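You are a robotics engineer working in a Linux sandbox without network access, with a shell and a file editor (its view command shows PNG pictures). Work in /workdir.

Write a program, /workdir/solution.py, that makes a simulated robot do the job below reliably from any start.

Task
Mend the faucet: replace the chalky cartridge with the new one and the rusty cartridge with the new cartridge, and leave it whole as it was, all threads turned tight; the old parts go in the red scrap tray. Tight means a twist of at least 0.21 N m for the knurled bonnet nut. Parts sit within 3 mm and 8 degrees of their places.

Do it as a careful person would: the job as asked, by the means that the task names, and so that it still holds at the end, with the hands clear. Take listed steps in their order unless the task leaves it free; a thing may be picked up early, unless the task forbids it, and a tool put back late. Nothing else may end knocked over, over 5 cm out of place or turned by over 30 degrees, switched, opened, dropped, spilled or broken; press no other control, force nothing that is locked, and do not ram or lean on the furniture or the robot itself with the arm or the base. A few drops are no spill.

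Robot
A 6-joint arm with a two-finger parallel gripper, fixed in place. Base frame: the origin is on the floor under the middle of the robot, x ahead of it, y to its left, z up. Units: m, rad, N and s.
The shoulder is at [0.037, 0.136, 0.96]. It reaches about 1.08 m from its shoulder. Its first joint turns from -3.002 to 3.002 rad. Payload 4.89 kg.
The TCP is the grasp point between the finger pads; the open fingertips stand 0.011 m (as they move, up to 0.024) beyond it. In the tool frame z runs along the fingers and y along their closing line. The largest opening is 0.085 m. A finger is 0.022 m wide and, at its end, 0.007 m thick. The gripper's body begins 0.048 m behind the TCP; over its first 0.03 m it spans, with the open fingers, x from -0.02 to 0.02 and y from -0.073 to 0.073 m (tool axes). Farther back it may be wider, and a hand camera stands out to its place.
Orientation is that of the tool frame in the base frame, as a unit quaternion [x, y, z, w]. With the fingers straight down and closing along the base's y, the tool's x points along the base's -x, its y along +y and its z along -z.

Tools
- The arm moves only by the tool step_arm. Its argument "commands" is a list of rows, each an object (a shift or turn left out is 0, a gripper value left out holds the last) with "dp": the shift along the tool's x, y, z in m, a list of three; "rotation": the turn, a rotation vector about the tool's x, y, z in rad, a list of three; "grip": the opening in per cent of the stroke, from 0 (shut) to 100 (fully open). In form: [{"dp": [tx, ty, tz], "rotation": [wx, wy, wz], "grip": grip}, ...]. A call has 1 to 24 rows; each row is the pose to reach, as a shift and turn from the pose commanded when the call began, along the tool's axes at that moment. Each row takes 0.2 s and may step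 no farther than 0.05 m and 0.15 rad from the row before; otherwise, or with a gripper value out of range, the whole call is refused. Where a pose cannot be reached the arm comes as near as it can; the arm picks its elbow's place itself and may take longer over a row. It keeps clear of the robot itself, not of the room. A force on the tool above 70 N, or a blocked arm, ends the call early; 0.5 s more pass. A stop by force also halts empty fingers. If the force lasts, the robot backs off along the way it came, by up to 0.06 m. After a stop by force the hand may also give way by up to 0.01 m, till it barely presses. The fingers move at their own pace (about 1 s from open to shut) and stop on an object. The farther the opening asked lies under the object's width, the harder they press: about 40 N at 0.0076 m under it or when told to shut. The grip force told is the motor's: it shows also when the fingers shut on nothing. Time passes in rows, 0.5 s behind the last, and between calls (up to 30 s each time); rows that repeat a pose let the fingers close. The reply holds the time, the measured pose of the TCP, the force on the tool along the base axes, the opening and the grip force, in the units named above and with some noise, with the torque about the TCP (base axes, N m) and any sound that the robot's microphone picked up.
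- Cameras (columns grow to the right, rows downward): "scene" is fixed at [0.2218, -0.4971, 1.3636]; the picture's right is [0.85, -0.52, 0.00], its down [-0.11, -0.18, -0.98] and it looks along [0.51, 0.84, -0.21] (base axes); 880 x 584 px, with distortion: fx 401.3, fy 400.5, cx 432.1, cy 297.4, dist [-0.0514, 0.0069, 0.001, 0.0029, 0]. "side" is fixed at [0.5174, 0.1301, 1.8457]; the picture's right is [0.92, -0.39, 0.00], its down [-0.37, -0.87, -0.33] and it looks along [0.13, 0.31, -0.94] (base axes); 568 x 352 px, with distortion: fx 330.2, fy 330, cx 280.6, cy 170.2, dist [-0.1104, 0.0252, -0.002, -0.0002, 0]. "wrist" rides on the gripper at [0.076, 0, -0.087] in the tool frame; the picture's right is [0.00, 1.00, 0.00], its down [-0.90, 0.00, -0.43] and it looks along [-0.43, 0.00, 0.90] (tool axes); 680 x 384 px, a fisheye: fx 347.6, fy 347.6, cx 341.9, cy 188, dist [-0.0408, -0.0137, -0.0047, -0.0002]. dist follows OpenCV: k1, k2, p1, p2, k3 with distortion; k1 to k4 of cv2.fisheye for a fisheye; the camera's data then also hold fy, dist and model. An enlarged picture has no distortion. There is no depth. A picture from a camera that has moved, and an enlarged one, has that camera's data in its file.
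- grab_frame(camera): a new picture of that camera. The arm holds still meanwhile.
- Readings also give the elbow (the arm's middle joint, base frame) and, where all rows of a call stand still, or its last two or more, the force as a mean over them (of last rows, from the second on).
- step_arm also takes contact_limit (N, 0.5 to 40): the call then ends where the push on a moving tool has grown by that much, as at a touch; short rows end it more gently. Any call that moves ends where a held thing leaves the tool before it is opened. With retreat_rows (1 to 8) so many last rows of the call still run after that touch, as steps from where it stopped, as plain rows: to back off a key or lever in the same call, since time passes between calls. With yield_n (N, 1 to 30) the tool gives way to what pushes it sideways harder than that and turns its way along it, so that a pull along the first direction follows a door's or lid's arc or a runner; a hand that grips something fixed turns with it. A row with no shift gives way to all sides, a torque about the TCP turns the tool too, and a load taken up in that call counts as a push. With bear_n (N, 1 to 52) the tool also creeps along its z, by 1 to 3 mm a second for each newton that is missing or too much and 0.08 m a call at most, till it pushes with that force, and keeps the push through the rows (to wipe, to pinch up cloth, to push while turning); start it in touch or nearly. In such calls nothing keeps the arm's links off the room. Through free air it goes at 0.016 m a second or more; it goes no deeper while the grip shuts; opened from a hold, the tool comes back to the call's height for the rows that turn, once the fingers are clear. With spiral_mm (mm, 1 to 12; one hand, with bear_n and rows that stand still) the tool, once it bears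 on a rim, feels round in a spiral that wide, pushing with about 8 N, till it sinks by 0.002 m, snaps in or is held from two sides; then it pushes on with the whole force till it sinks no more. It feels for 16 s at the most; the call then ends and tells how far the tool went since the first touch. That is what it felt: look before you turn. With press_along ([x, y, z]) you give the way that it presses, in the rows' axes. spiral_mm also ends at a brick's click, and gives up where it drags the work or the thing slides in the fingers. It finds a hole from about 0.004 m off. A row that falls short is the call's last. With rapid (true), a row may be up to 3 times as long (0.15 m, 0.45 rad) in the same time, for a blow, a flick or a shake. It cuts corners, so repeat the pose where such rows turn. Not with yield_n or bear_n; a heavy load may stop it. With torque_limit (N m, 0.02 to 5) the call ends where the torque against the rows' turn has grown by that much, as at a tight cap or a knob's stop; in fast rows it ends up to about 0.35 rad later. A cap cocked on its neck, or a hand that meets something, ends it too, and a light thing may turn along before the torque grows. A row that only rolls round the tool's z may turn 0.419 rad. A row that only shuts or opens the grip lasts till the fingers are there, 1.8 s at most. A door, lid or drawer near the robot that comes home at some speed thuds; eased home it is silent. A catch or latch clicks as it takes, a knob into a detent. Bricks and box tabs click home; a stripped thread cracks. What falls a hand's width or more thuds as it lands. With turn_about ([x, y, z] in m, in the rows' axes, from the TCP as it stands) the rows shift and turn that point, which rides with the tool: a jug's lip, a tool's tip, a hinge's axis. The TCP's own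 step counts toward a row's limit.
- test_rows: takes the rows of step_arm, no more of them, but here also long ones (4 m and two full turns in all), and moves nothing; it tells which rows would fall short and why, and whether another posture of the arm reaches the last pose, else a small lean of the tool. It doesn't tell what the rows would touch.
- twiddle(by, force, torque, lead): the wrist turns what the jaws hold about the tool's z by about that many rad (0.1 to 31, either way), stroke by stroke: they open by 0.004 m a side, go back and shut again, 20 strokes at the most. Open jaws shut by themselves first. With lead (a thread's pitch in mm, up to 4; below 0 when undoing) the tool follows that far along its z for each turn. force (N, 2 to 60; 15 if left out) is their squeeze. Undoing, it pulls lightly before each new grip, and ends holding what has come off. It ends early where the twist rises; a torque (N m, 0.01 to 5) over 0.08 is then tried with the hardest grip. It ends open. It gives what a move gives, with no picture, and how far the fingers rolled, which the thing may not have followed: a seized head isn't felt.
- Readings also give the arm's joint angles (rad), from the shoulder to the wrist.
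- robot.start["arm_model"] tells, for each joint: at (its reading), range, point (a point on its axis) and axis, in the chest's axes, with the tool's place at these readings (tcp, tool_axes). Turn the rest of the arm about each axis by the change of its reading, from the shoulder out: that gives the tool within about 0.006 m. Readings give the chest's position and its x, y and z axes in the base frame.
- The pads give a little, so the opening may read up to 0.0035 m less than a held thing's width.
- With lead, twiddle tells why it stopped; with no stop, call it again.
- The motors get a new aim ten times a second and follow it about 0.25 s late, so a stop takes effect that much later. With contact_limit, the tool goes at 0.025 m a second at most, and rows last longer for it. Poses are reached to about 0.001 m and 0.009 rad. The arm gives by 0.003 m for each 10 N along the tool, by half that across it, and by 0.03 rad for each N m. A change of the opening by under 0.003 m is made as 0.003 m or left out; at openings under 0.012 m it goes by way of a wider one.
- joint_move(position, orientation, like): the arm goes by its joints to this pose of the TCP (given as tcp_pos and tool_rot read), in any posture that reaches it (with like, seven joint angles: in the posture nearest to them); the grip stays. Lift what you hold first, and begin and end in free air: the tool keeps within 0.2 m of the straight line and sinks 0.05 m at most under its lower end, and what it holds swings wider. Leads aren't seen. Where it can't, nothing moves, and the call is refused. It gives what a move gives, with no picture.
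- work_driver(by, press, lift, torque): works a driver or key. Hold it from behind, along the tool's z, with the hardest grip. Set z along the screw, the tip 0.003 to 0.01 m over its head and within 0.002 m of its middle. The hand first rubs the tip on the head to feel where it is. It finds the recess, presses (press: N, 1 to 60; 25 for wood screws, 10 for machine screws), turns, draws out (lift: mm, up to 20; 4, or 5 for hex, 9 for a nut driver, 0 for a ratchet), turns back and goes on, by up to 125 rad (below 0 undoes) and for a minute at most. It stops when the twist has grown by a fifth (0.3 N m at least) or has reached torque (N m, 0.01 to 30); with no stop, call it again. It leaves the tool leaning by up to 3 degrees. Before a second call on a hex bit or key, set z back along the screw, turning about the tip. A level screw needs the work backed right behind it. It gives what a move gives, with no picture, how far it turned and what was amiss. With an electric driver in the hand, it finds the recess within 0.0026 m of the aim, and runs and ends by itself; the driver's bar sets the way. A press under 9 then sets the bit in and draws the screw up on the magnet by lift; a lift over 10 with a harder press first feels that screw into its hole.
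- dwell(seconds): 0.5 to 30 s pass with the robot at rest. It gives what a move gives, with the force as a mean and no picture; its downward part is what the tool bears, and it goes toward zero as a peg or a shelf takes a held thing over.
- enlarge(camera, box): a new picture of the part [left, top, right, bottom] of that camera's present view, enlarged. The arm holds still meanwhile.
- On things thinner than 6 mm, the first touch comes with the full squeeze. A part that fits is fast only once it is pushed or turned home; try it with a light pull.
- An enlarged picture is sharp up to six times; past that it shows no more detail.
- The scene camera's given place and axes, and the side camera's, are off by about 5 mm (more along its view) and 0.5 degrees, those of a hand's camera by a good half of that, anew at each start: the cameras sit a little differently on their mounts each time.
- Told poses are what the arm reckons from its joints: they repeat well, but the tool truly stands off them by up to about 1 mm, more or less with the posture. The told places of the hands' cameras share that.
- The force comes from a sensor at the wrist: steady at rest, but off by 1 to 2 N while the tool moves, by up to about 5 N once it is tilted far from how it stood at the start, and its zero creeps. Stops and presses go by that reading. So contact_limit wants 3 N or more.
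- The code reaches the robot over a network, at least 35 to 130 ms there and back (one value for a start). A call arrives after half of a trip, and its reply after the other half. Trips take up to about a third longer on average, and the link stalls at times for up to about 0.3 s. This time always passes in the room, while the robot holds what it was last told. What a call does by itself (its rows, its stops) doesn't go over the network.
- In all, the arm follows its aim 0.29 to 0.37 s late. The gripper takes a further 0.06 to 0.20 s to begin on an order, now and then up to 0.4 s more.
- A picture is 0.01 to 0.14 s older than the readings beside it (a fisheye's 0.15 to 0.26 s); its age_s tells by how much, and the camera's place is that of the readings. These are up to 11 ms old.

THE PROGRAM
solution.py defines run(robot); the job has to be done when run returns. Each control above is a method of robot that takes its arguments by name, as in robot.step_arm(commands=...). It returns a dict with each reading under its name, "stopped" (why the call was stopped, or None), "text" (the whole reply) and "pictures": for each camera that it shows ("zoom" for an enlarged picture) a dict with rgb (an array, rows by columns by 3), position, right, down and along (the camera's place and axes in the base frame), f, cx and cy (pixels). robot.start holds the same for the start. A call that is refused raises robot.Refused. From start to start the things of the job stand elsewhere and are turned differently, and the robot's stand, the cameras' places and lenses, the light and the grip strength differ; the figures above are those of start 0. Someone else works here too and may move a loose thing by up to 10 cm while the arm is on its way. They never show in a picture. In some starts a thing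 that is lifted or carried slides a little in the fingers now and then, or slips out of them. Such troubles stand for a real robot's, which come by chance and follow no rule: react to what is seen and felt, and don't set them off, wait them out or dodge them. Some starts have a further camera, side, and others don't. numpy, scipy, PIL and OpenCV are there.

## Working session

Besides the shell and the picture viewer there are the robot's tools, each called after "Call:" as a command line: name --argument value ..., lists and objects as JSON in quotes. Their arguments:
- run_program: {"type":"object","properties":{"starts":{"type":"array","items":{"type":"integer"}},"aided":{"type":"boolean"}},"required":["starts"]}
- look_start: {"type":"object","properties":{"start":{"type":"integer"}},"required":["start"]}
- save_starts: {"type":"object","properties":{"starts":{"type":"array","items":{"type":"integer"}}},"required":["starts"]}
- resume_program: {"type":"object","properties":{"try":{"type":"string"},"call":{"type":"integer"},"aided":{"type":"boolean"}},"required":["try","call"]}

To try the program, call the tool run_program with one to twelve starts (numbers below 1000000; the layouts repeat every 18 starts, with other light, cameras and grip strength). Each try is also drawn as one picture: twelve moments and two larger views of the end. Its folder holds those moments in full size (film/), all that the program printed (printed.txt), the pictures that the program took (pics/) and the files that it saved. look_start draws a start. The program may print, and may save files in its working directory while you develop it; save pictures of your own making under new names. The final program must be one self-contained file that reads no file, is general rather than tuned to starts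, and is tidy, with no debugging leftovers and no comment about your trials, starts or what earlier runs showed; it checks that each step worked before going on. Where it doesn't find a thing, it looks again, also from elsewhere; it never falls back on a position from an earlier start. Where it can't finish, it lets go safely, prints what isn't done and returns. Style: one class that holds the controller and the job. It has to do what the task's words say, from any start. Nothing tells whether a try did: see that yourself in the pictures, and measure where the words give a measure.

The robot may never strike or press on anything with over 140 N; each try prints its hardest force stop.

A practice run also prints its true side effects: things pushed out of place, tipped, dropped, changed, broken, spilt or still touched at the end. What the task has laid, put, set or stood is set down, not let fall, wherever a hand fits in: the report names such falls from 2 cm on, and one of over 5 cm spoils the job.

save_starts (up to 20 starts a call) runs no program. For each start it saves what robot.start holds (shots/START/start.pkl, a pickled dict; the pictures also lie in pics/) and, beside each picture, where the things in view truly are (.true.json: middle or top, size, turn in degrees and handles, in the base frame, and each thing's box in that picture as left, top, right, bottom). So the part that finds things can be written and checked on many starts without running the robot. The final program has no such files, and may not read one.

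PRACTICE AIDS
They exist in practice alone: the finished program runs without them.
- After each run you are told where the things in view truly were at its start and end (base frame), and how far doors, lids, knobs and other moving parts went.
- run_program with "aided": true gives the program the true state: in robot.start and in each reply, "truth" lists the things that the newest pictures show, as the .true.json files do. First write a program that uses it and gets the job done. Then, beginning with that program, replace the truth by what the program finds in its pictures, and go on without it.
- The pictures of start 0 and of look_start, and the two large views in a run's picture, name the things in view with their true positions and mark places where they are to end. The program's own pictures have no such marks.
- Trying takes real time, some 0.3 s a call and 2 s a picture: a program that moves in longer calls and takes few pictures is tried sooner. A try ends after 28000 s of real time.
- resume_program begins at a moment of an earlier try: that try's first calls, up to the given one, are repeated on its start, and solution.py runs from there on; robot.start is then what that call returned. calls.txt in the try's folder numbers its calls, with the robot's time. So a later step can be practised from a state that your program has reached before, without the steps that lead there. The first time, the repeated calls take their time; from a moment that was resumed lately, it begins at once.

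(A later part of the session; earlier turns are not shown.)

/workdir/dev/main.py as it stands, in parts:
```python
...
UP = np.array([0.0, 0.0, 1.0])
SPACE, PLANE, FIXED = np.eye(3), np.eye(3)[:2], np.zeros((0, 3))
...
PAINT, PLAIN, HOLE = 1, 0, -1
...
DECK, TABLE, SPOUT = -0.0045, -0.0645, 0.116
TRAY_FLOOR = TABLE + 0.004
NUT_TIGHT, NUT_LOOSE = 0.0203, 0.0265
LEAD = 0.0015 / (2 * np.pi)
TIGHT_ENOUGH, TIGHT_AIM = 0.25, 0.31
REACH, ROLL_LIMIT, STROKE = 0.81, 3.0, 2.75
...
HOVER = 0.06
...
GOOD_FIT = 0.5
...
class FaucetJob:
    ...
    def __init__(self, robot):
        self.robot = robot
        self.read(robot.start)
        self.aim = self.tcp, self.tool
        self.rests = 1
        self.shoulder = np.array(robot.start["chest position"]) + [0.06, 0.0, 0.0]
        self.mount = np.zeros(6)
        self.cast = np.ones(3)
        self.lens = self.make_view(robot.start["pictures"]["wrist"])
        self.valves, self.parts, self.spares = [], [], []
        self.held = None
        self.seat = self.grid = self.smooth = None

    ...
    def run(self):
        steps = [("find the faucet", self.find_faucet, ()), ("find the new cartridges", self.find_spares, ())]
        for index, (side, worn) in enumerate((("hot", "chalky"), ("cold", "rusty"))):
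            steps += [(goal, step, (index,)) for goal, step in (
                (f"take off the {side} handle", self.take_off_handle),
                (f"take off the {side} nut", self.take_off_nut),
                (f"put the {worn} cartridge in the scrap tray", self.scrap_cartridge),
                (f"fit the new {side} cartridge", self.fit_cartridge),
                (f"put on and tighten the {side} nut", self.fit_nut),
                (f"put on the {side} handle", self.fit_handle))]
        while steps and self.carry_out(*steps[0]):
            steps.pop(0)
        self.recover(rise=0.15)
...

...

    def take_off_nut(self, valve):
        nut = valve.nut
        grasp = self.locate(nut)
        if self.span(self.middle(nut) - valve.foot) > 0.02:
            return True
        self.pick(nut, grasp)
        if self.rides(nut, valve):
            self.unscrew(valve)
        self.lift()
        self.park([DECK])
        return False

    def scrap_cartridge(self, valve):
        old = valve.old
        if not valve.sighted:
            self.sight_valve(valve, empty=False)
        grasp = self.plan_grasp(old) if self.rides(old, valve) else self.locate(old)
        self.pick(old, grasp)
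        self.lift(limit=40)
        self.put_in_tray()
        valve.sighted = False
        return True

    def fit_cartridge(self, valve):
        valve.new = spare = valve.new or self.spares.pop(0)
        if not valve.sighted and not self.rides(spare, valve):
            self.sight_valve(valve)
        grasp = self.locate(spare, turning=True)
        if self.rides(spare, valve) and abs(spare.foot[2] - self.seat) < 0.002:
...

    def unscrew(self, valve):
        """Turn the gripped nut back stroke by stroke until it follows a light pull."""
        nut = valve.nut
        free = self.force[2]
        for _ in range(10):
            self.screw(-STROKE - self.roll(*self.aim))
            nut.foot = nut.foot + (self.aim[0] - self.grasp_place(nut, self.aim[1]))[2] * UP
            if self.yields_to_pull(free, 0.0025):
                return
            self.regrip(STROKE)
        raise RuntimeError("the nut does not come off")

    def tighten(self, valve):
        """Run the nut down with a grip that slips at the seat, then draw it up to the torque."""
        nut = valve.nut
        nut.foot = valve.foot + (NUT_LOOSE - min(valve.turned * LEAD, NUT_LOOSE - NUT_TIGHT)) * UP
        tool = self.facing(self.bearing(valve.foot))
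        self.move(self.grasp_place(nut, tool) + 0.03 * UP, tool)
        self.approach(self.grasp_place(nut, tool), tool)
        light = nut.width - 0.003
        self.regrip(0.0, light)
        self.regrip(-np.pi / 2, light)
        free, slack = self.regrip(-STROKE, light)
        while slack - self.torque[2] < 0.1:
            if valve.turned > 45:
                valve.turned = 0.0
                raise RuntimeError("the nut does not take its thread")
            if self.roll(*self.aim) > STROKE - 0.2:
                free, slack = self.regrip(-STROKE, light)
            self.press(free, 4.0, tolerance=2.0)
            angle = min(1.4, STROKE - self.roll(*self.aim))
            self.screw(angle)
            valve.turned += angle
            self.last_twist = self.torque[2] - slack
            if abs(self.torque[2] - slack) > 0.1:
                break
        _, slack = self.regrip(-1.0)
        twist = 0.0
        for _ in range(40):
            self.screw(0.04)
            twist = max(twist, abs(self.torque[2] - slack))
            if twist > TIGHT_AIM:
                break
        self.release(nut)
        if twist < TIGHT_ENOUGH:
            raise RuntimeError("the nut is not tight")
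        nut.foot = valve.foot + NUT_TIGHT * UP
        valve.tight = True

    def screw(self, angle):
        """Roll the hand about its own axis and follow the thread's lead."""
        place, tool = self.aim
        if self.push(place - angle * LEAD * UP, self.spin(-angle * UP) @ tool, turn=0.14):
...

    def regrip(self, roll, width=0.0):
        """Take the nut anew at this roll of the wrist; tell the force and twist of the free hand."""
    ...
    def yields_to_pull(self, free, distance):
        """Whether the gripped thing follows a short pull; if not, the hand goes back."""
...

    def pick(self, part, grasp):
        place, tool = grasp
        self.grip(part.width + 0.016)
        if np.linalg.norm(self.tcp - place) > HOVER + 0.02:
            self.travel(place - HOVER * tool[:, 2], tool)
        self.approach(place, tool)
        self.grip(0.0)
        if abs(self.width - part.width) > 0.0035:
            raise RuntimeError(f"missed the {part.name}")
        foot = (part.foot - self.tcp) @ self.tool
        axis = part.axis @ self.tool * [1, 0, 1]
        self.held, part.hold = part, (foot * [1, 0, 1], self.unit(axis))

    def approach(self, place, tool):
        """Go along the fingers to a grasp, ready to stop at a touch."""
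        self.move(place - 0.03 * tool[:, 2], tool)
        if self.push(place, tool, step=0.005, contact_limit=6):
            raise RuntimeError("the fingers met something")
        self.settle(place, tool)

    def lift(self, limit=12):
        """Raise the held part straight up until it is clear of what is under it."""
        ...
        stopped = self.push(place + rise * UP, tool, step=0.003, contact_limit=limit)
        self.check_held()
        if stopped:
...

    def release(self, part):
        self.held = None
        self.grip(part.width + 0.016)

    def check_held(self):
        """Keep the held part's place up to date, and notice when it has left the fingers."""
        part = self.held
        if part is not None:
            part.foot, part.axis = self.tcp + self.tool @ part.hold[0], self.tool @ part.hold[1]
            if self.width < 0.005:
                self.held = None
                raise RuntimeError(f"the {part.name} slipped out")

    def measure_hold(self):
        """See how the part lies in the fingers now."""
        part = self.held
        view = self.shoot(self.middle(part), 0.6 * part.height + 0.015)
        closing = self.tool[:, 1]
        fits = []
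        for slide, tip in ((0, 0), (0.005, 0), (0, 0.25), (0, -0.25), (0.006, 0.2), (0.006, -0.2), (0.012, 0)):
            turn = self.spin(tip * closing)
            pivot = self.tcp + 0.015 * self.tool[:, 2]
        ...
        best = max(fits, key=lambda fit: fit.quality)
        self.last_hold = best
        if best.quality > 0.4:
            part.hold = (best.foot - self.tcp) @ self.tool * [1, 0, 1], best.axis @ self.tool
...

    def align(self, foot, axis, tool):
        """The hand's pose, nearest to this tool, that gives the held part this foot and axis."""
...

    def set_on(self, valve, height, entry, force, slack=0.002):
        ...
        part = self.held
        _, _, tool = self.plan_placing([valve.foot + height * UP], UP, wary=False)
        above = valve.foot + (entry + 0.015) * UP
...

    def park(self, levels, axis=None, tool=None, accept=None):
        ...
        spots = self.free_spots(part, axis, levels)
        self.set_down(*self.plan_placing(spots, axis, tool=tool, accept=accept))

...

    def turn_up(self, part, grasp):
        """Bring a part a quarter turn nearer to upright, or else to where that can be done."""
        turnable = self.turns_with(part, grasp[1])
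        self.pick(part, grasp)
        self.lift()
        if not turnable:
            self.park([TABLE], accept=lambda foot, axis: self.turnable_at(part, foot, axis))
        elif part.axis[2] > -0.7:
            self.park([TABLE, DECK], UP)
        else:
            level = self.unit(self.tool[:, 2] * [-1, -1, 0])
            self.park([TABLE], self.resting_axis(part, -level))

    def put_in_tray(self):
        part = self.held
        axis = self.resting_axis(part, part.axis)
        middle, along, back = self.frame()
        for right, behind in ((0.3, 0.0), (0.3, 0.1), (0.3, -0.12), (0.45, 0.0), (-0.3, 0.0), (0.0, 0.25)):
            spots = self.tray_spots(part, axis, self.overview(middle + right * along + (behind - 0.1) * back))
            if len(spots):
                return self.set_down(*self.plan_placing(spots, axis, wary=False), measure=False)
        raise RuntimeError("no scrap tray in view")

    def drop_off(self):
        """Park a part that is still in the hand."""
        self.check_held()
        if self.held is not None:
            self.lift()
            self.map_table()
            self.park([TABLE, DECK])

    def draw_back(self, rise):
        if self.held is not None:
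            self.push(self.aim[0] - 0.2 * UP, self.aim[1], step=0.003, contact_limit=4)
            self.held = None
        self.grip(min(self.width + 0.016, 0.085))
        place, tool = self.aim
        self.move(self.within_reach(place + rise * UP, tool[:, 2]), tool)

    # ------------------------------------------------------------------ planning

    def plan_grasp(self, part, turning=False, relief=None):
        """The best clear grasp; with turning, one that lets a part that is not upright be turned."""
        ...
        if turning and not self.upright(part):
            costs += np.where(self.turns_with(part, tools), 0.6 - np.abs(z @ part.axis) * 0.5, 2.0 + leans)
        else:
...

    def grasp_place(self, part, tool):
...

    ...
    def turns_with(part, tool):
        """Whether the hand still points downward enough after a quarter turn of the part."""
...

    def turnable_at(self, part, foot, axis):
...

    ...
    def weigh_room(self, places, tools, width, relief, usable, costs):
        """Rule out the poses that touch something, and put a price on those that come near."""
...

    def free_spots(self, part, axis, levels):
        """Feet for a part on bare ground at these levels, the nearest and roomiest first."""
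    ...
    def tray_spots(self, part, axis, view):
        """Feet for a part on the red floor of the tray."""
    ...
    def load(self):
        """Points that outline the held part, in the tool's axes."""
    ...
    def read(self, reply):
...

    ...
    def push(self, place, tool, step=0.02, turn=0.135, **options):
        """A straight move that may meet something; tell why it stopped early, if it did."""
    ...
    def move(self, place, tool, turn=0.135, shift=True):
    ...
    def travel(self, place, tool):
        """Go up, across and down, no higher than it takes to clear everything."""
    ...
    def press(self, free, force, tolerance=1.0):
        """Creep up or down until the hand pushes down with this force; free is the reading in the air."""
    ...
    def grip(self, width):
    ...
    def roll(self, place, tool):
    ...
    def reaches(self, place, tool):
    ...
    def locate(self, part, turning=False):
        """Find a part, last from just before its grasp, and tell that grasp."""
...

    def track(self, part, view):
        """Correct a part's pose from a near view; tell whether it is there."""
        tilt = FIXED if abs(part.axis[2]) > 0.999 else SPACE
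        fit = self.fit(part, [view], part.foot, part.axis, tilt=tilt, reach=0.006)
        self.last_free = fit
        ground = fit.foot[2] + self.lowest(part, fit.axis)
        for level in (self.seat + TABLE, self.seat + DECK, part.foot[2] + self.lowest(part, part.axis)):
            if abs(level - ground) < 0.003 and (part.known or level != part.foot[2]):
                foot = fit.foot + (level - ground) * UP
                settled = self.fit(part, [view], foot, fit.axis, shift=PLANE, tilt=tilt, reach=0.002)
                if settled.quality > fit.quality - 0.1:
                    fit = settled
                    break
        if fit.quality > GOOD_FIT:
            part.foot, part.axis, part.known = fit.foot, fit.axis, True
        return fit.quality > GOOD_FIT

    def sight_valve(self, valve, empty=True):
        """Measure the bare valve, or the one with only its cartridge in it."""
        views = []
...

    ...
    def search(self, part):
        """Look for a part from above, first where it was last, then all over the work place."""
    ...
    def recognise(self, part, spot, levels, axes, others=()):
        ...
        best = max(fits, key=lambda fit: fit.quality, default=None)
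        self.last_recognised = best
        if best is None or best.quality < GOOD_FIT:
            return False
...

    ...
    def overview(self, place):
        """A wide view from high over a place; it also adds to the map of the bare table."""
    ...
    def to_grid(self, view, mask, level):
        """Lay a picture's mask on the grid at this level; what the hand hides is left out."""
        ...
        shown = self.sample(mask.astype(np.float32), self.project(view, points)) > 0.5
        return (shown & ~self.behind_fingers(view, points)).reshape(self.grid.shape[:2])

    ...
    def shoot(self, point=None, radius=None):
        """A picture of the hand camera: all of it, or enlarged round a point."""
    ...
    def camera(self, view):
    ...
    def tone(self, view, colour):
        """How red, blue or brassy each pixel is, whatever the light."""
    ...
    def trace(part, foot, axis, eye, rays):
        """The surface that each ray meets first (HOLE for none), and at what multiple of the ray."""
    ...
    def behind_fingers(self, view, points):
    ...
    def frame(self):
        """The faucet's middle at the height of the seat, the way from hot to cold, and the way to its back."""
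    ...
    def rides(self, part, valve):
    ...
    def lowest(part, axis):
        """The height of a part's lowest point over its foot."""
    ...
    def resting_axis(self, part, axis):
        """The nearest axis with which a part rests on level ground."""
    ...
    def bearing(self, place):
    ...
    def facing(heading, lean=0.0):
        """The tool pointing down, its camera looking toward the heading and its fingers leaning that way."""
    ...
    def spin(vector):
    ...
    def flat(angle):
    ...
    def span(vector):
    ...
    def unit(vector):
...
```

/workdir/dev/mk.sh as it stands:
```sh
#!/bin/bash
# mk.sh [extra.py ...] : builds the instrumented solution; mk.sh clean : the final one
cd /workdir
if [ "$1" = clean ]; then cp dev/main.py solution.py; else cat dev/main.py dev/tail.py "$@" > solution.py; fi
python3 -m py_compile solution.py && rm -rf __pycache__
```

```bash
cd /workdir/dev && cat > ed.py <<'E'
import re
class Ed:
    def __init__(s, f='/workdir/dev/main.py'): s.f=f; s.t=open(f).read()
    def rep(s,a,b):
        assert s.t.count(a)==1, (s.t.count(a), a); s.t=s.t.replace(a,b)
    def method(s,name,body):
        m=re.search(r'(    @\w+\n)?    def %s\(.*?(?=\n    (def |@|# ---)|\n\ndef )'%name,s.t,re.S); assert m,name
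        s.t=s.t[:m.start()]+(body.strip('\n')+'\n' if body.strip() else '')+s.t[m.end()+(0 if body.strip() else 1):]
    def save(s): open(s.f,'w').write(s.t)
E
python3 - <<'E'
from ed import Ed
e=Ed()
e.method('take_off_nut','''
    def take_off_nut(self, valve):
        nut = valve.nut
        grasp = self.locate(nut)
        if self.span(self.middle(nut) - valve.foot) > 0.02:
            return True
        if self.rides(nut, valve):
            self.unscrew(valve)
        else:
            self.pick(nut, grasp)
        self.lift()
        self.park([DECK])
        return False
''')
e.method('scrap_cartridge','''
    def scrap_cartridge(self, valve):
        old = valve.old
        if not old.known:
            self.locate(old)
        if self.rides(old, valve):
            grasp = self.plan_grasp(old)
        elif self.in_tray(old):
            return True
        else:
            grasp = self.locate(old)
        self.pick(old, grasp)
        self.lift(limit=40)
        self.put_in_tray()
        return False
''')
e.method('unscrew','''
    def unscrew(self, valve):
        """Turn the nut back stroke by stroke until it follows a light pull, and keep it in the hand."""
        nut = valve.nut
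        self.reach_nut(valve)
        for stroke in range(10):
            free, _ = self.regrip(STROKE if stroke else 0.0)
            self.screw(-STROKE - self.roll(*self.aim))
            nut.foot = nut.foot + (self.aim[0] - self.grasp_place(nut, self.aim[1]))[2] * UP
            if self.yields_to_pull(free, 0.0025):
                nut.foot = nut.foot + 0.0025 * UP
                valve.turned = 0.0
                return self.take(nut)
        raise RuntimeError("the nut does not come off")
''')
e.method('tighten','''
    def tighten(self, valve):
        """Run the nut down with a grip that slips at the seat, then draw it up to the torque."""
        nut = valve.nut
        nut.foot = valve.foot + max(NUT_LOOSE - valve.turned * LEAD, NUT_TIGHT) * UP
        self.reach_nut(valve)
        light = nut.width - 0.002
        self.regrip(0.0, light)
        self.regrip(-np.pi / 2, light)
        free, slack = self.regrip(-STROKE, light)
        while abs(self.torque[2] - slack) < 0.12:
            if valve.turned > 45:
                valve.turned = 0.0
                raise RuntimeError("the nut does not take its thread")
            if self.roll(*self.aim) > STROKE - 0.2:
                free, slack = self.regrip(-STROKE, light)
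            self.press(free, 4.0, tolerance=2.0)
            angle = min(1.4, STROKE - self.roll(*self.aim))
            self.screw(angle)
            valve.turned += angle
        _, slack = self.regrip(-1.0)
        twist = 0.0
        for _ in range(40):
            self.screw(0.04)
            twist = max(twist, abs(self.torque[2] - slack))
            if twist > TIGHT_AIM:
                break
        self.release(nut)
        if twist < TIGHT_ENOUGH:
            raise RuntimeError("the nut is not tight")
        nut.foot = valve.foot + NUT_TIGHT * UP
        valve.tight = True

    def reach_nut(self, valve):
        """Bring the open fingers round the nut, on the valve's own axis."""
        nut = valve.nut
        nut.foot, nut.axis = np.append(valve.foot[:2], nut.foot[2]), UP
        tool = self.facing(self.bearing(valve.foot))
        self.approach(self.grasp_place(nut, tool), tool)
''')
e.method('pick','''
    def pick(self, part, grasp):
        place, tool = grasp
        self.grip(part.width + 0.016)
        if np.linalg.norm(self.tcp - place) > HOVER + 0.02:
            self.travel(place - HOVER * tool[:, 2], tool)
        part.known = False
        self.approach(place, tool)
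        self.grip(0.0)
        if abs(self.width - part.width) > 0.0035:
            raise RuntimeError(f"missed the {part.name}")
        self.take(part)

    def take(self, part):
        """Note that the part is in the hand, and how; the pads centre it along their closing line."""
        foot, axis = (part.foot - self.tcp) @ self.tool * [1, 0, 1], part.axis @ self.tool * [1, 0, 1]
        self.held, part.hold = part, (foot, self.unit(axis))
''')
e.method('release','''
    def release(self, part):
        self.held, part.known = None, True
        self.grip(part.width + 0.016)
''')
e.method('check_held','''
    def check_held(self):
        """Keep the held part's place up to date, and notice when it has left the fingers."""
        part = self.held
        if part is None:
            return
        part.foot, part.axis = self.tcp + self.tool @ part.hold[0], self.tool @ part.hold[1]
        if self.width > 0.005:
            return
        self.held, part.known = None, False
        part.axis = self.resting_axis(part, part.axis)
        part.foot[2] = self.seat + TABLE - self.lowest(part, part.axis)
        for valve in self.valves:
            if self.span(part.foot - valve.foot) < 0.012:
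                part.foot, part.known = valve.foot + (NUT_LOOSE if part is valve.nut else 0.0) * UP, True
        raise RuntimeError(f"the {part.name} slipped out")
''')
e.rep("        self.last_hold = best\n","")
e.rep("        self.last_free = fit\n","")
e.rep("        self.last_recognised = best\n","")
e.method('park','''
    def park(self, levels, axis=None, turnable=False):
        """Set the held part down on a free spot of the table or the deck, by default as it lay."""
        part = self.held
        if axis is None:
            axis = self.resting_axis(part, part.axis)
        foot, axis, tool = self.plan_placing(self.free_spots(part, axis, levels), axis, turnable=turnable)
        self.travel(*self.align(foot + 0.025 * UP, axis, tool))
        self.measure_hold()
        self.set_down(foot, axis, tool, 0.004)
''')
e.method('set_down','''
    def set_down(self, foot, axis, tool, doubt):
        """Lower the held part till it stands; doubt is how much earlier than planned it may touch."""
        part = self.held
        self.move(*self.align(foot + 0.025 * UP, axis, tool))
        place, tool = self.align(foot, axis, tool)
        free = self.force[2]
        touched = self.push(place + doubt * UP, tool, step=0.003, contact_limit=4)
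        touched = touched or self.push(place - 0.008 * UP, tool, step=0.0007, contact_limit=3.5)
        self.check_held()
        if not touched or self.tcp[2] > place[2] + doubt + 0.002:
            raise RuntimeError(f"no ground under the {part.name} where it was expected")
        self.press(free, 1.0)
        self.release(part)
        part.foot, part.axis = np.append(part.foot[:2], foot[2]), axis
''')
e.method('turn_up','''
    def turn_up(self, part, grasp):
        """Bring a part a quarter turn nearer to upright, or else to where that can be done."""
        turns = self.turns_with(part, grasp[1])
        self.pick(part, grasp)
        self.lift()
        if not turns:
            self.park([TABLE], turnable=True)
        elif part.axis[2] > -0.7:
            self.park([TABLE, DECK], UP)
        else:
            self.park([TABLE], self.resting_axis(part, self.tool[:, 2] * [-1, -1, 0]))
''')
e.method('put_in_tray','''
    def put_in_tray(self):
        part = self.held
        axis = self.resting_axis(part, part.axis)
        middle, along, back = self.frame()
        for right, behind in ((0.12, 0.0), (0.2, -0.1), (0.25, 0.15), (0.5, -0.05), (-0.15, 0.0), (0.0, 0.25)):
            spots = self.tray_spots(part, axis, self.overview(middle + right * along + behind * back))
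            if len(spots):
                foot, end_axis, tool = self.plan_placing(spots, axis, wary=False)
                self.travel(*self.align(foot + 0.04 * UP, end_axis, tool))
                if self.red_share(self.shoot(), foot + end_axis * part.height / 2, 0.015, 0.028) > 0.6:
                    return self.set_down(foot, end_axis, tool, 0.014)
        raise RuntimeError("no scrap tray in view")

    def in_tray(self, part):
        """Whether something is at a part's place, with the tray's red all round it."""
        view = self.overview(self.middle(part))
        point = self.middle(part)
        return self.red_share(view, point, 0.0, 0.035) > 0.35 and self.red_share(view, point, 0.0, 0.012) < 0.8

    def red_share(self, view, point, inner, outer):
        """How much of a ring round a point, at the level of the tray's floor, is red where it is seen."""
        level = self.seat + TRAY_FLOOR
        distance = self.span(self.grid - point)
        ring = (distance >= inner) & (distance < outer) & self.to_grid(view, np.ones(view.rgb.shape[:2]), level)
        return (ring & self.to_grid(view, self.tone(view, "red") > 0.15, level)).sum() / max(ring.sum(), 1)
''')
e.rep("0.6 - np.abs(z @ part.axis) * 0.5, 2.0","0.5 * (1 - leans), 2.0")
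e.method('plan_placing','''
    def plan_placing(self, feet, axis, wary=True, turnable=False):
        """The earliest of these feet, with a heading, at which the hand is clear: foot, axis and tool."""
        part = self.held
        relief = self.relief(part, wary)
        turns = self.spin(np.arange(-12, 12)[:, None] * np.pi / 12 * UP)
        tools = turns @ self.align(np.zeros(3), axis, self.aim[1])[1]
        axes = turns @ axis
        shifts = (axis - axes) * part.height / 2
        best = Record(cost=np.inf)
        for rank, foot in enumerate(feet):
            if best.cost < 0.004 * rank:
                break
            places = foot + shifts - tools @ part.hold[0]
            usable = self.reaches(places + 0.03 * UP, tools)
            if turnable:
                usable &= axes @ self.flat(self.bearing(foot)) < 0.1
            costs = 0.1 * np.abs(self.roll(places, tools) - self.roll(*self.aim)) + 0.004 * rank
            usable, costs = self.weigh_room(places, tools, part.width + 0.016, relief, usable, costs)
            for k in sorted(np.flatnonzero(usable), key=lambda k: costs[k]):
                if costs[k] < best.cost and (not turnable or self.turnable_at(part, foot + shifts[k], axes[k])):
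                    best = Record(cost=costs[k], choice=(foot + shifts[k], axes[k], tools[k]))
        if best.cost == np.inf:
            raise RuntimeError(f"no room to put the {part.name}")
        return best.choice
''')
e.rep("_, _, tool = self.plan_placing","_, _, tool = self.plan_placing")
e.method('track','''
    def track(self, part, view):
        """Correct a part's pose from a near view; tell whether it is there."""
        tilt = FIXED if abs(part.axis[2]) > 0.999 else SPACE
        fit = self.fit(part, [view], part.foot, part.axis, tilt=tilt, reach=0.006)
        ground = fit.foot[2] + self.lowest(part, fit.axis)
        levels = [part.foot[2] + self.lowest(part, part.axis)] if part.known else []
        for level in levels + [self.seat + TABLE, self.seat + DECK]:
            if abs(level - ground) < 0.003:
                foot = fit.foot + (level - ground) * UP
                settled = self.fit(part, [view], foot, fit.axis, shift=PLANE, tilt=tilt, reach=0.002)
                if settled.quality > fit.quality - 0.1:
                    fit = settled
                    break
        if fit.quality > GOOD_FIT:
            part.foot, part.axis, part.known = fit.foot, fit.axis, True
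        return fit.quality > GOOD_FIT
''')
e.rep('''valve, empty=True):
        """Measure the bare valve, or the one with only its cartridge in it."""''','''valve):
        """Measure the bare valve from two sides."""''')
e.rep('''        return (shown & ~self.behind_fingers(view, points)).reshape(self.grid.shape[:2])''','''        shown[shown] = ~self.behind_fingers(view, points[shown])
        if self.held is not None:
            eye = self.camera(view)[0]
            shown[shown] = self.trace(self.held, self.held.foot, self.held.axis, eye, points[shown] - eye)[0] == HOLE
        return shown.reshape(self.grid.shape[:2])''')
e.save()
E
cat > replay.py <<'E'
"""replay(run folder): runs dev/main.py offline on the recorded replies (valid as long as it makes the same calls)"""
import pickle, numpy as np, sys
from PIL import Image
class Refused(Exception): pass
class Fake:
    Refused=Refused
    def __init__(s,d):
        s.d=d; s.start,s.log=pickle.load(open(d+'/replies.pkl','rb')); s.n=0
    def reply(s,n):
        r=dict(s.log[n-1][2])
        if r.get('pictures'): r['pictures']={k:dict(v,rgb=np.array(Image.open(f'{s.d}/pics/{n:03d}_{k}.png').convert('RGB'))) for k,v in r['pictures'].items()}
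        return r
    def __getattr__(s,name):
        def call(**kw):
            s.n+=1
            if s.n>len(s.log) or s.log[s.n-1][0]!=name: print('diverged at',s.n,name); raise KeyboardInterrupt
            if isinstance(s.log[s.n-1][2],str): raise Refused(s.log[s.n-1][2])
            return s.reply(s.n)
        return call
E
echo "LIMIT=140" > lim.py; ./mk.sh dev/lim.py
```

```text
(no output)
```

Call:
run_program --starts '[1]' --aided true

```text
start 1: the program ran to its end; ended at 180 s after 140 calls; force stops 0; side effects: fc nut hot is still touched; picture: runs/015_start1/film.png
truly, at the start (base frame, m): demonstration faucet middle [0.645, 0.348, 0.849], turned -47.0 degrees; new cartridge middle [0.394, 0.665, 0.772], turned 48.0 degrees; new cartridge middle [0.449, 0.571, 0.804], turned -147.0 degrees; hot handle middle [0.575, 0.422, 0.86], turned -47.0 degrees; cold handle middle [0.715, 0.274, 0.86], turned -47.0 degrees; scrap top [0.865, 0.172, 0.764], turned -52.0 degrees; plywood cartridge holder middle [0.492, 0.585, 0.772], turned -41.0 degrees
truly, at the end (base frame, m): demonstration faucet middle [0.645, 0.348, 0.849], turned -47.0 degrees; new cartridge middle [0.394, 0.665, 0.772], turned 48.0 degrees; new cartridge middle [0.449, 0.571, 0.804], turned -147.0 degrees; knurled bonnet nut middle [0.575, 0.422, 0.854], turned 111.0 degrees; hot handle middle [0.669, 0.532, 0.795], turned -47.0 degrees; cold handle middle [0.715, 0.274, 0.86], turned -47.0 degrees; chalky cartridge middle [0.575, 0.422, 0.856], turned -47.0 degrees; scrap top [0.865, 0.172, 0.764], turned -52.0 degrees; plywood cartridge holder middle [0.492, 0.585, 0.772], turned -41.0 degrees; outlet tailpiece middle [0.752, 0.579, 0.791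], turned -159.0 degrees; outlet union nut middle [0.746, 0.596, 0.791], turned 21.0 degrees; clear check valve middle [0.724, 0.653, 0.791], turned 21.0 degrees; inlet union nut middle [0.702, 0.71, 0.791], turned -159.0 degrees; inlet tailpiece middle [0.695, 0.727, 0.791], turned 21.0 degrees; blue parts tray middle [0.947, 0.347, 0.77], turned -43.0 degrees; red scrap tray middle [0.865, 0.172, 0.772], turned -52.0 degrees
truly, parts that move: desk sign back leaf turns from -20 (shut) to 0 (open) degrees: 0 at the start, 0 to 0 on the way, 0 at the end
[53] Trying again to find the faucet: the cold handle is not where it was seen
[141] call limit
```

```bash
cd /workdir && cut -c1-190 runs/015_start1/log.txt | grep -v '^  \[.*r p\[' | head -120
```

```text
  [1] t3 10r  p[0.3229, 0.5056, 1.1367] q6 -0.129 F[0.2, 0.0, -0.7] Tz-0.02 w0.0851  
  [2] grab_frame 
  [3] enlarge [73, 168, 187, 282]
fit: [3] hot handle q0.90 [0.5756 0.4206 0.8254] [0. 0. 1.] err[ 0.6 -1.4  0.9]
fit: [3] hot handle q0.90 [0.5756 0.4206 0.8254] [0. 0. 1.] err[ 0.6 -1.4  0.9]
fit: [3] hot handle q0.12 [0.531  0.4267 0.8769] [0. 0. 1.] err[-44.    4.7  52.4]
fit: [3] hot handle q0.49 [0.6099 0.4159 0.7732] [0. 0. 1.] err[ 34.9  -6.1 -51.3]
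  [4] enlarge [154, 270, 268, 384]
fit: [4] cold handle q0.07 [0.6017 0.6234 0.826 ] [0. 0. 1.] err[ 26.7 201.4   1.5]
  [5] enlarge [233, 189, 347, 303]
fit: [5] cold handle q0.14 [0.424  0.5523 0.7923] [0. 0. 1.] err[-151.   130.3  -32.2]
  [6] enlarge [0, 129, 114, 243]
fit: [6] cold handle q0.48 [0.7183 0.271  0.8249] [0. 0. 1.] err[ 3.3 -3.   0.4]
  [7] enlarge [16, 228, 130, 342]
fit: [7] cold handle q0.37 [0.7782 0.3797 0.8308] [0. 0. 1.] err[ 63.2 105.7   6.3]
  [8] enlarge [0, 181, 114, 295]
fit: [8] cold handle q0.28 [0.8501 0.3285 0.8119] [0. 0. 1.] err[135.1  54.5 -12.6]
  [9] enlarge [0, 93, 114, 207]
fit: [9] hot handle q0.32 [0.658  0.2626 0.8983] [0. 0. 1.] err[-57.  -11.4  73.8]
fit: [9] hot handle q0.10 [0.5729 0.2903 0.9496] [0. 0. 1.] err[  -2.1 -131.7  125.1]
fit: [9] hot handle q0.35 [0.757  0.204  0.8028] [0. 0. 1.] err[ 42.  -70.  -21.7]
  [10] enlarge [0, 128, 114, 242]
fit: [10] hot handle q0.12 [0.6276 0.2978 0.93  ] [0. 0. 1.] err[-87.4  23.8 105.5]
  [11] enlarge [0, 146, 114, 260]
fit: [11] hot handle q0.19 [0.9472 0.2183 0.6418] [0. 0. 1.] err[ 232.2  -55.7 -182.7]
fit: [11] hot handle q0.13 [0.8651 0.2473 0.7089] [0. 0. 1.] err[ 150.1  -26.7 -115.6]
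fit: [11] hot handle q0.11 [0.7925 0.2723 0.7676] [0. 0. 1.] err[ 77.5  -1.7 -56.9]
fit: [11] hot handle q0.19 [1.0083 0.1956 0.5911] [0. 0. 1.] err[ 293.3  -78.4 -233.4]
  [12] t8 13r  p[-0.0186, 0.6005, 1.1373] q6 -0.105 F[0.5, 0.5, -0.7] Tz-0.03 w0.0851  
  [13] grab_frame 
  [14] t14 22r  p[0.5521, 0.2349, 1.1362] q6 -0.182 F[-0.1, 0.0, -0.4] Tz-0.01 w0.0851  
  [15] grab_frame 
  [16] enlarge [159, 270, 273, 384]
  [17] enlarge [217, 270, 331, 384]
fit: [17] hot handle q0.16 [0.6735 0.2232 0.9494] [0. 0. 1.] err[-41.5 -50.8 124.9]
fit: [17] hot handle q0.12 [0.6977 0.228  0.9177] [0. 0. 1.] err[-17.3 -46.   93.2]
fit: [17] hot handle q0.12 [0.7275 0.2354 0.8774] [0. 0. 1.] err[ 12.5 -38.6  52.9]
fit: [17] hot handle q0.10 [0.8154 0.2422 0.7718] [0. 0. 1.] err[100.4 -31.8 -52.7]
  [18] enlarge [196, 232, 310, 346]
fit: [18] hot handle q0.08 [0.6952 0.1978 0.8619] [0. 0. 1.] err[-19.8 -76.2  37.4]
fit: [18] hot handle q0.07 [0.6504 0.2014 0.9419] [0. 0. 1.] err[-64.6 -72.6 117.4]
fit: [18] hot handle q0.09 [0.7457 0.1934 0.7717] [0. 0. 1.] err[ 30.7 -80.6 -52.8]
fit: [18] hot handle q0.11 [0.8146 0.188  0.6503] [0. 0. 1.] err[  99.6  -86.  -174.2]
  [19] enlarge [405, 172, 519, 286]
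  [20] enlarge [435, 191, 549, 305]
  [21] t18 24r  p[0.1618, 0.3424, 1.1372] q6 -0.154 F[0.6, 0.0, -1.0] Tz-0.02 w0.0851  
  [22] t20 5r  p[0.1305, 0.4422, 1.1403] q6 -0.077 F[0.3, -0.2, -0.7] Tz-0.02 w0.0851  
  [23] grab_frame 
  [24] enlarge [0, 270, 114, 384]
fit: [24] hot handle q0.00 [1.2562 0.6608 0.5776] [0. 0. 1.] err[ 541.2  386.8 -246.9]
fit: [24] hot handle q0.00 [0.7745 0.5357 0.8645] [0. 0. 1.] err[199.5 113.7  40. ]
fit: [24] hot handle q0.00 [0.851  0.5509 0.8193] [0. 0. 1.] err[276.  128.9  -5.2]
fit: [24] hot handle q0.00 [1.0411 0.602  0.7121] [0. 0. 1.] err[ 326.1  328.  -112.4]
  [25] enlarge [12, 198, 126, 312]
fit: [25] hot handle q0.84 [0.58   0.4208 0.823 ] [0. 0. 1.] err[ 5.  -1.2 -1.5]
fit: [25] hot handle q0.89 [0.5788 0.4207 0.824 ] [0. 0. 1.] err[ 3.8 -1.3 -0.5]
fit: [25] hot handle q0.65 [0.6452 0.4249 0.7647] [0. 0. 1.] err[ 70.2   2.9 -59.8]
fit: [25] hot handle q0.48 [0.7622 0.4338 0.6618] [0. 0. 1.] err[  47.2  159.8 -162.7]
  [26] enlarge [0, 85, 114, 199]
fit: [26] hot handle q0.21 [0.5849 0.2072 0.9459] [0. 0. 1.] err[-130.1  -66.8  121.4]
fit: [26] hot handle q0.23 [0.6529 0.1813 0.9045] [0. 0. 1.] err[-62.1 -92.7  80. ]
  [27] enlarge [0, 119, 114, 233]
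  [28] enlarge [33, 184, 147, 298]
fit: [28] hot handle q0.78 [0.5781 0.4208 0.8245] [0. 0. 1.] err[ 3.1 -1.2  0. ]
fit: [28] hot handle q0.79 [0.5781 0.4208 0.8245] [0. 0. 1.] err[ 3.1 -1.2  0. ]
fit: [28] hot handle q0.78 [0.5781 0.4208 0.8245] [0. 0. 1.] err[ 3.1 -1.2  0. ]
fit: [28] hot handle q0.09 [0.4727 0.4105 0.901 ] [0. 0. 1.] err[-102.3  -11.5   76.5]
  [29] t23 24r  p[0.1494, 0.3482, 1.1372] q6 -0.143 F[0.0, 0.5, -0.4] Tz0.0 w0.0851  
  [30] t25 8r  p[0.3221, 0.4659, 1.1384] q6 -0.204 F[-0.6, 0.2, -0.7] Tz0.01 w0.0851  
  [31] grab_frame 
  [32] enlarge [84, 190, 198, 304]
fit: [32] hot handle q0.91 [0.5754 0.4206 0.8256] [0. 0. 1.] err[ 0.4 -1.4  1.1]
fit: [32] hot handle q0.91 [0.5754 0.4206 0.8256] [0. 0. 1.] err[ 0.4 -1.4  1.1]
fit: [32] hot handle q0.11 [0.5326 0.4242 0.8774] [0. 0. 1.] err[-42.4   2.2  52.9]
fit: [32] hot handle q0.44 [0.6163 0.4205 0.763 ] [0. 0. 1.] err[ 41.3  -1.5 -61.5]
  [33] enlarge [241, 206, 355, 320]
fit: [33] cold handle q0.13 [0.4242 0.5437 0.7935] [0. 0. 1.] err[-150.8  121.7  -31. ]
  [34] enlarge [153, 270, 267, 384]
fit: [34] cold handle q0.00 [0.624  0.5983 0.8256] [0. 0. 1.] err[ 49.  176.3   1.1]
  [35] enlarge [19, 239, 133, 353]
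fit: [35] cold handle q0.34 [0.784 0.371 0.826] [0. 0. 1.] err[69.  97.   1.5]
  [36] enlarge [0, 140, 114, 254]
fit: [36] cold handle q0.60 [0.7125 0.2735 0.8304] [0. 0. 1.] err[-2.5 -0.5  5.9]
  [37] t28 2r g100 p[0.3221, 0.4659, 1.1384] q6 -0.204 F[-0.4, 0.5, -0.6] Tz0.01 w0.0851  
  [38] t31 12r  p[0.2426, 0.7687, 1.0177] q6 -0.15 F[0.2, -0.6, -0.2] Tz0.0 w0.0851  
  [39] enlarge [0, 0, 114, 114]
fit: [39] cold handle q0.00 [0.7125 0.2735 0.8304] [0. 0. 1.] err[-2.5 -0.5  5.9]
  [40] t36 20r  p[0.4119, 0.7481, 0.9858] q6 2.08 F[-0.2, 0.2, -0.3] Tz0.0 w0.0851  
  [41] enlarge [319, 270, 433, 384]
  [42] t38 4r  p[0.3441, 0.7425, 0.98] q6 2.133 F[0.6, -0.1, -0.8] Tz0.0 w0.0851  
  [43] enlarge [328, 270, 442, 384]
fit: [43] hot handle q0.00 [0.5754 0.4206 0.8256] [0. 0. 1.] err[ 0.4 -1.4  1.1]
  [44] t41 13r  p[0.4284, 0.6891, 1.0689] q6 0.639 F[-0.1, 0.3, -0.5] Tz-0.01 w0.0851  
  [45] enlarge [29, 142, 143, 256]
  [46] t45 14r  p[0.4831, 0.6358, 0.9779] q6 -0.97 F[0.0, 0.2, 0.1] Tz0.01 w0.0851  
  [47] enlarge [0, 0, 126, 126]
  [48] t48 13r  p[0.5167, 0.5883, 0.9771] q6 -2.473 F[0.1, 0.2, -0.6] Tz-0.01 w0.0851  
  [49] enlarge [531, 44, 653, 166]
  [50] t53 20r  p[0.5637, 0.5784, 0.9895] q6 -0.134 F[-0.1, 0.0, -0.2] Tz-0.02 w0.0851  
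  [51] enlarge [127, 12, 245, 130]
  [52] t56 8r  p[0.5247, 0.4902, 0.9889] q6 -0.213 F[0.0, 0.2, 0.1] Tz-0.01 w0.0851  
  [53] enlarge [117, 0, 269, 152]
fit: [53] hot handle q0.89 [0.5752 0.4221 0.8245] [0. 0. 1.] err[ 0.2  0.1 -0. ]
fit: [53] cold handle q0.00 [0.7125 0.2735 0.8304] [0. 0. 1.] err[-2.5 -0.5  5.9]
PRINT Trying again to find the faucet: the cold handle is not where it was seen
  [54] t57 2r g100 p[0.5247, 0.4903, 0.9888] q6 -0.213 F[-0.2, 0.3, 0.0] Tz-0.03 w0.0851  
  [55] t59 4r  p[0.5244, 0.4902, 1.0391] q6 -0.213 F[-0.1, -0.3, -0.3] Tz-0.02 w0.0851  
  [56] t62 9r  p[0.307, 0.5435, 1.1371] q6 -0.131 F[0.7, 0.4, -0.9] Tz-0.04 w0.0851  
  [57] grab_frame 
  [58] enlarge [48, 135, 162, 249]
fit: [58] hot handle q0.87 [0.576  0.4218 0.8233] [0. 0. 1.] err[ 1.  -0.2 -1.2]
fit: [58] hot handle q0.87 [0.576  0.4218 0.8233] [0. 0. 1.] err[ 1.  -0.2 -1.2]
fit: [58] hot handle q0.10 [0.5258 0.4368 0.8806] [0. 0. 1.] err[-49.2  14.8  56.1]
fit: [58] hot handle q0.55 [0.6126 0.4122 0.7701] [0. 0. 1.] err[ 37.6  -9.8 -54.4]
  [59] enlarge [204, 167, 318, 281]
fit: [59] cold handle q0.12 [0.4222 0.5606 0.7919] [0. 0. 1.] err[-152.8  138.6  -32.6]
  [60] enlarge [0, 95, 114, 209]
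fit: [60] cold handle q0.40 [0.7215 0.27   0.8196] [0. 0. 1.] err[ 6.5 -4.  -4.9]
  [61] enlarge [0, 199, 114, 313]
fit: [61] cold handle q0.20 [0.7836 0.4018 0.8332] [0. 0. 1.] err[ 68.6 127.8   8.7]
```

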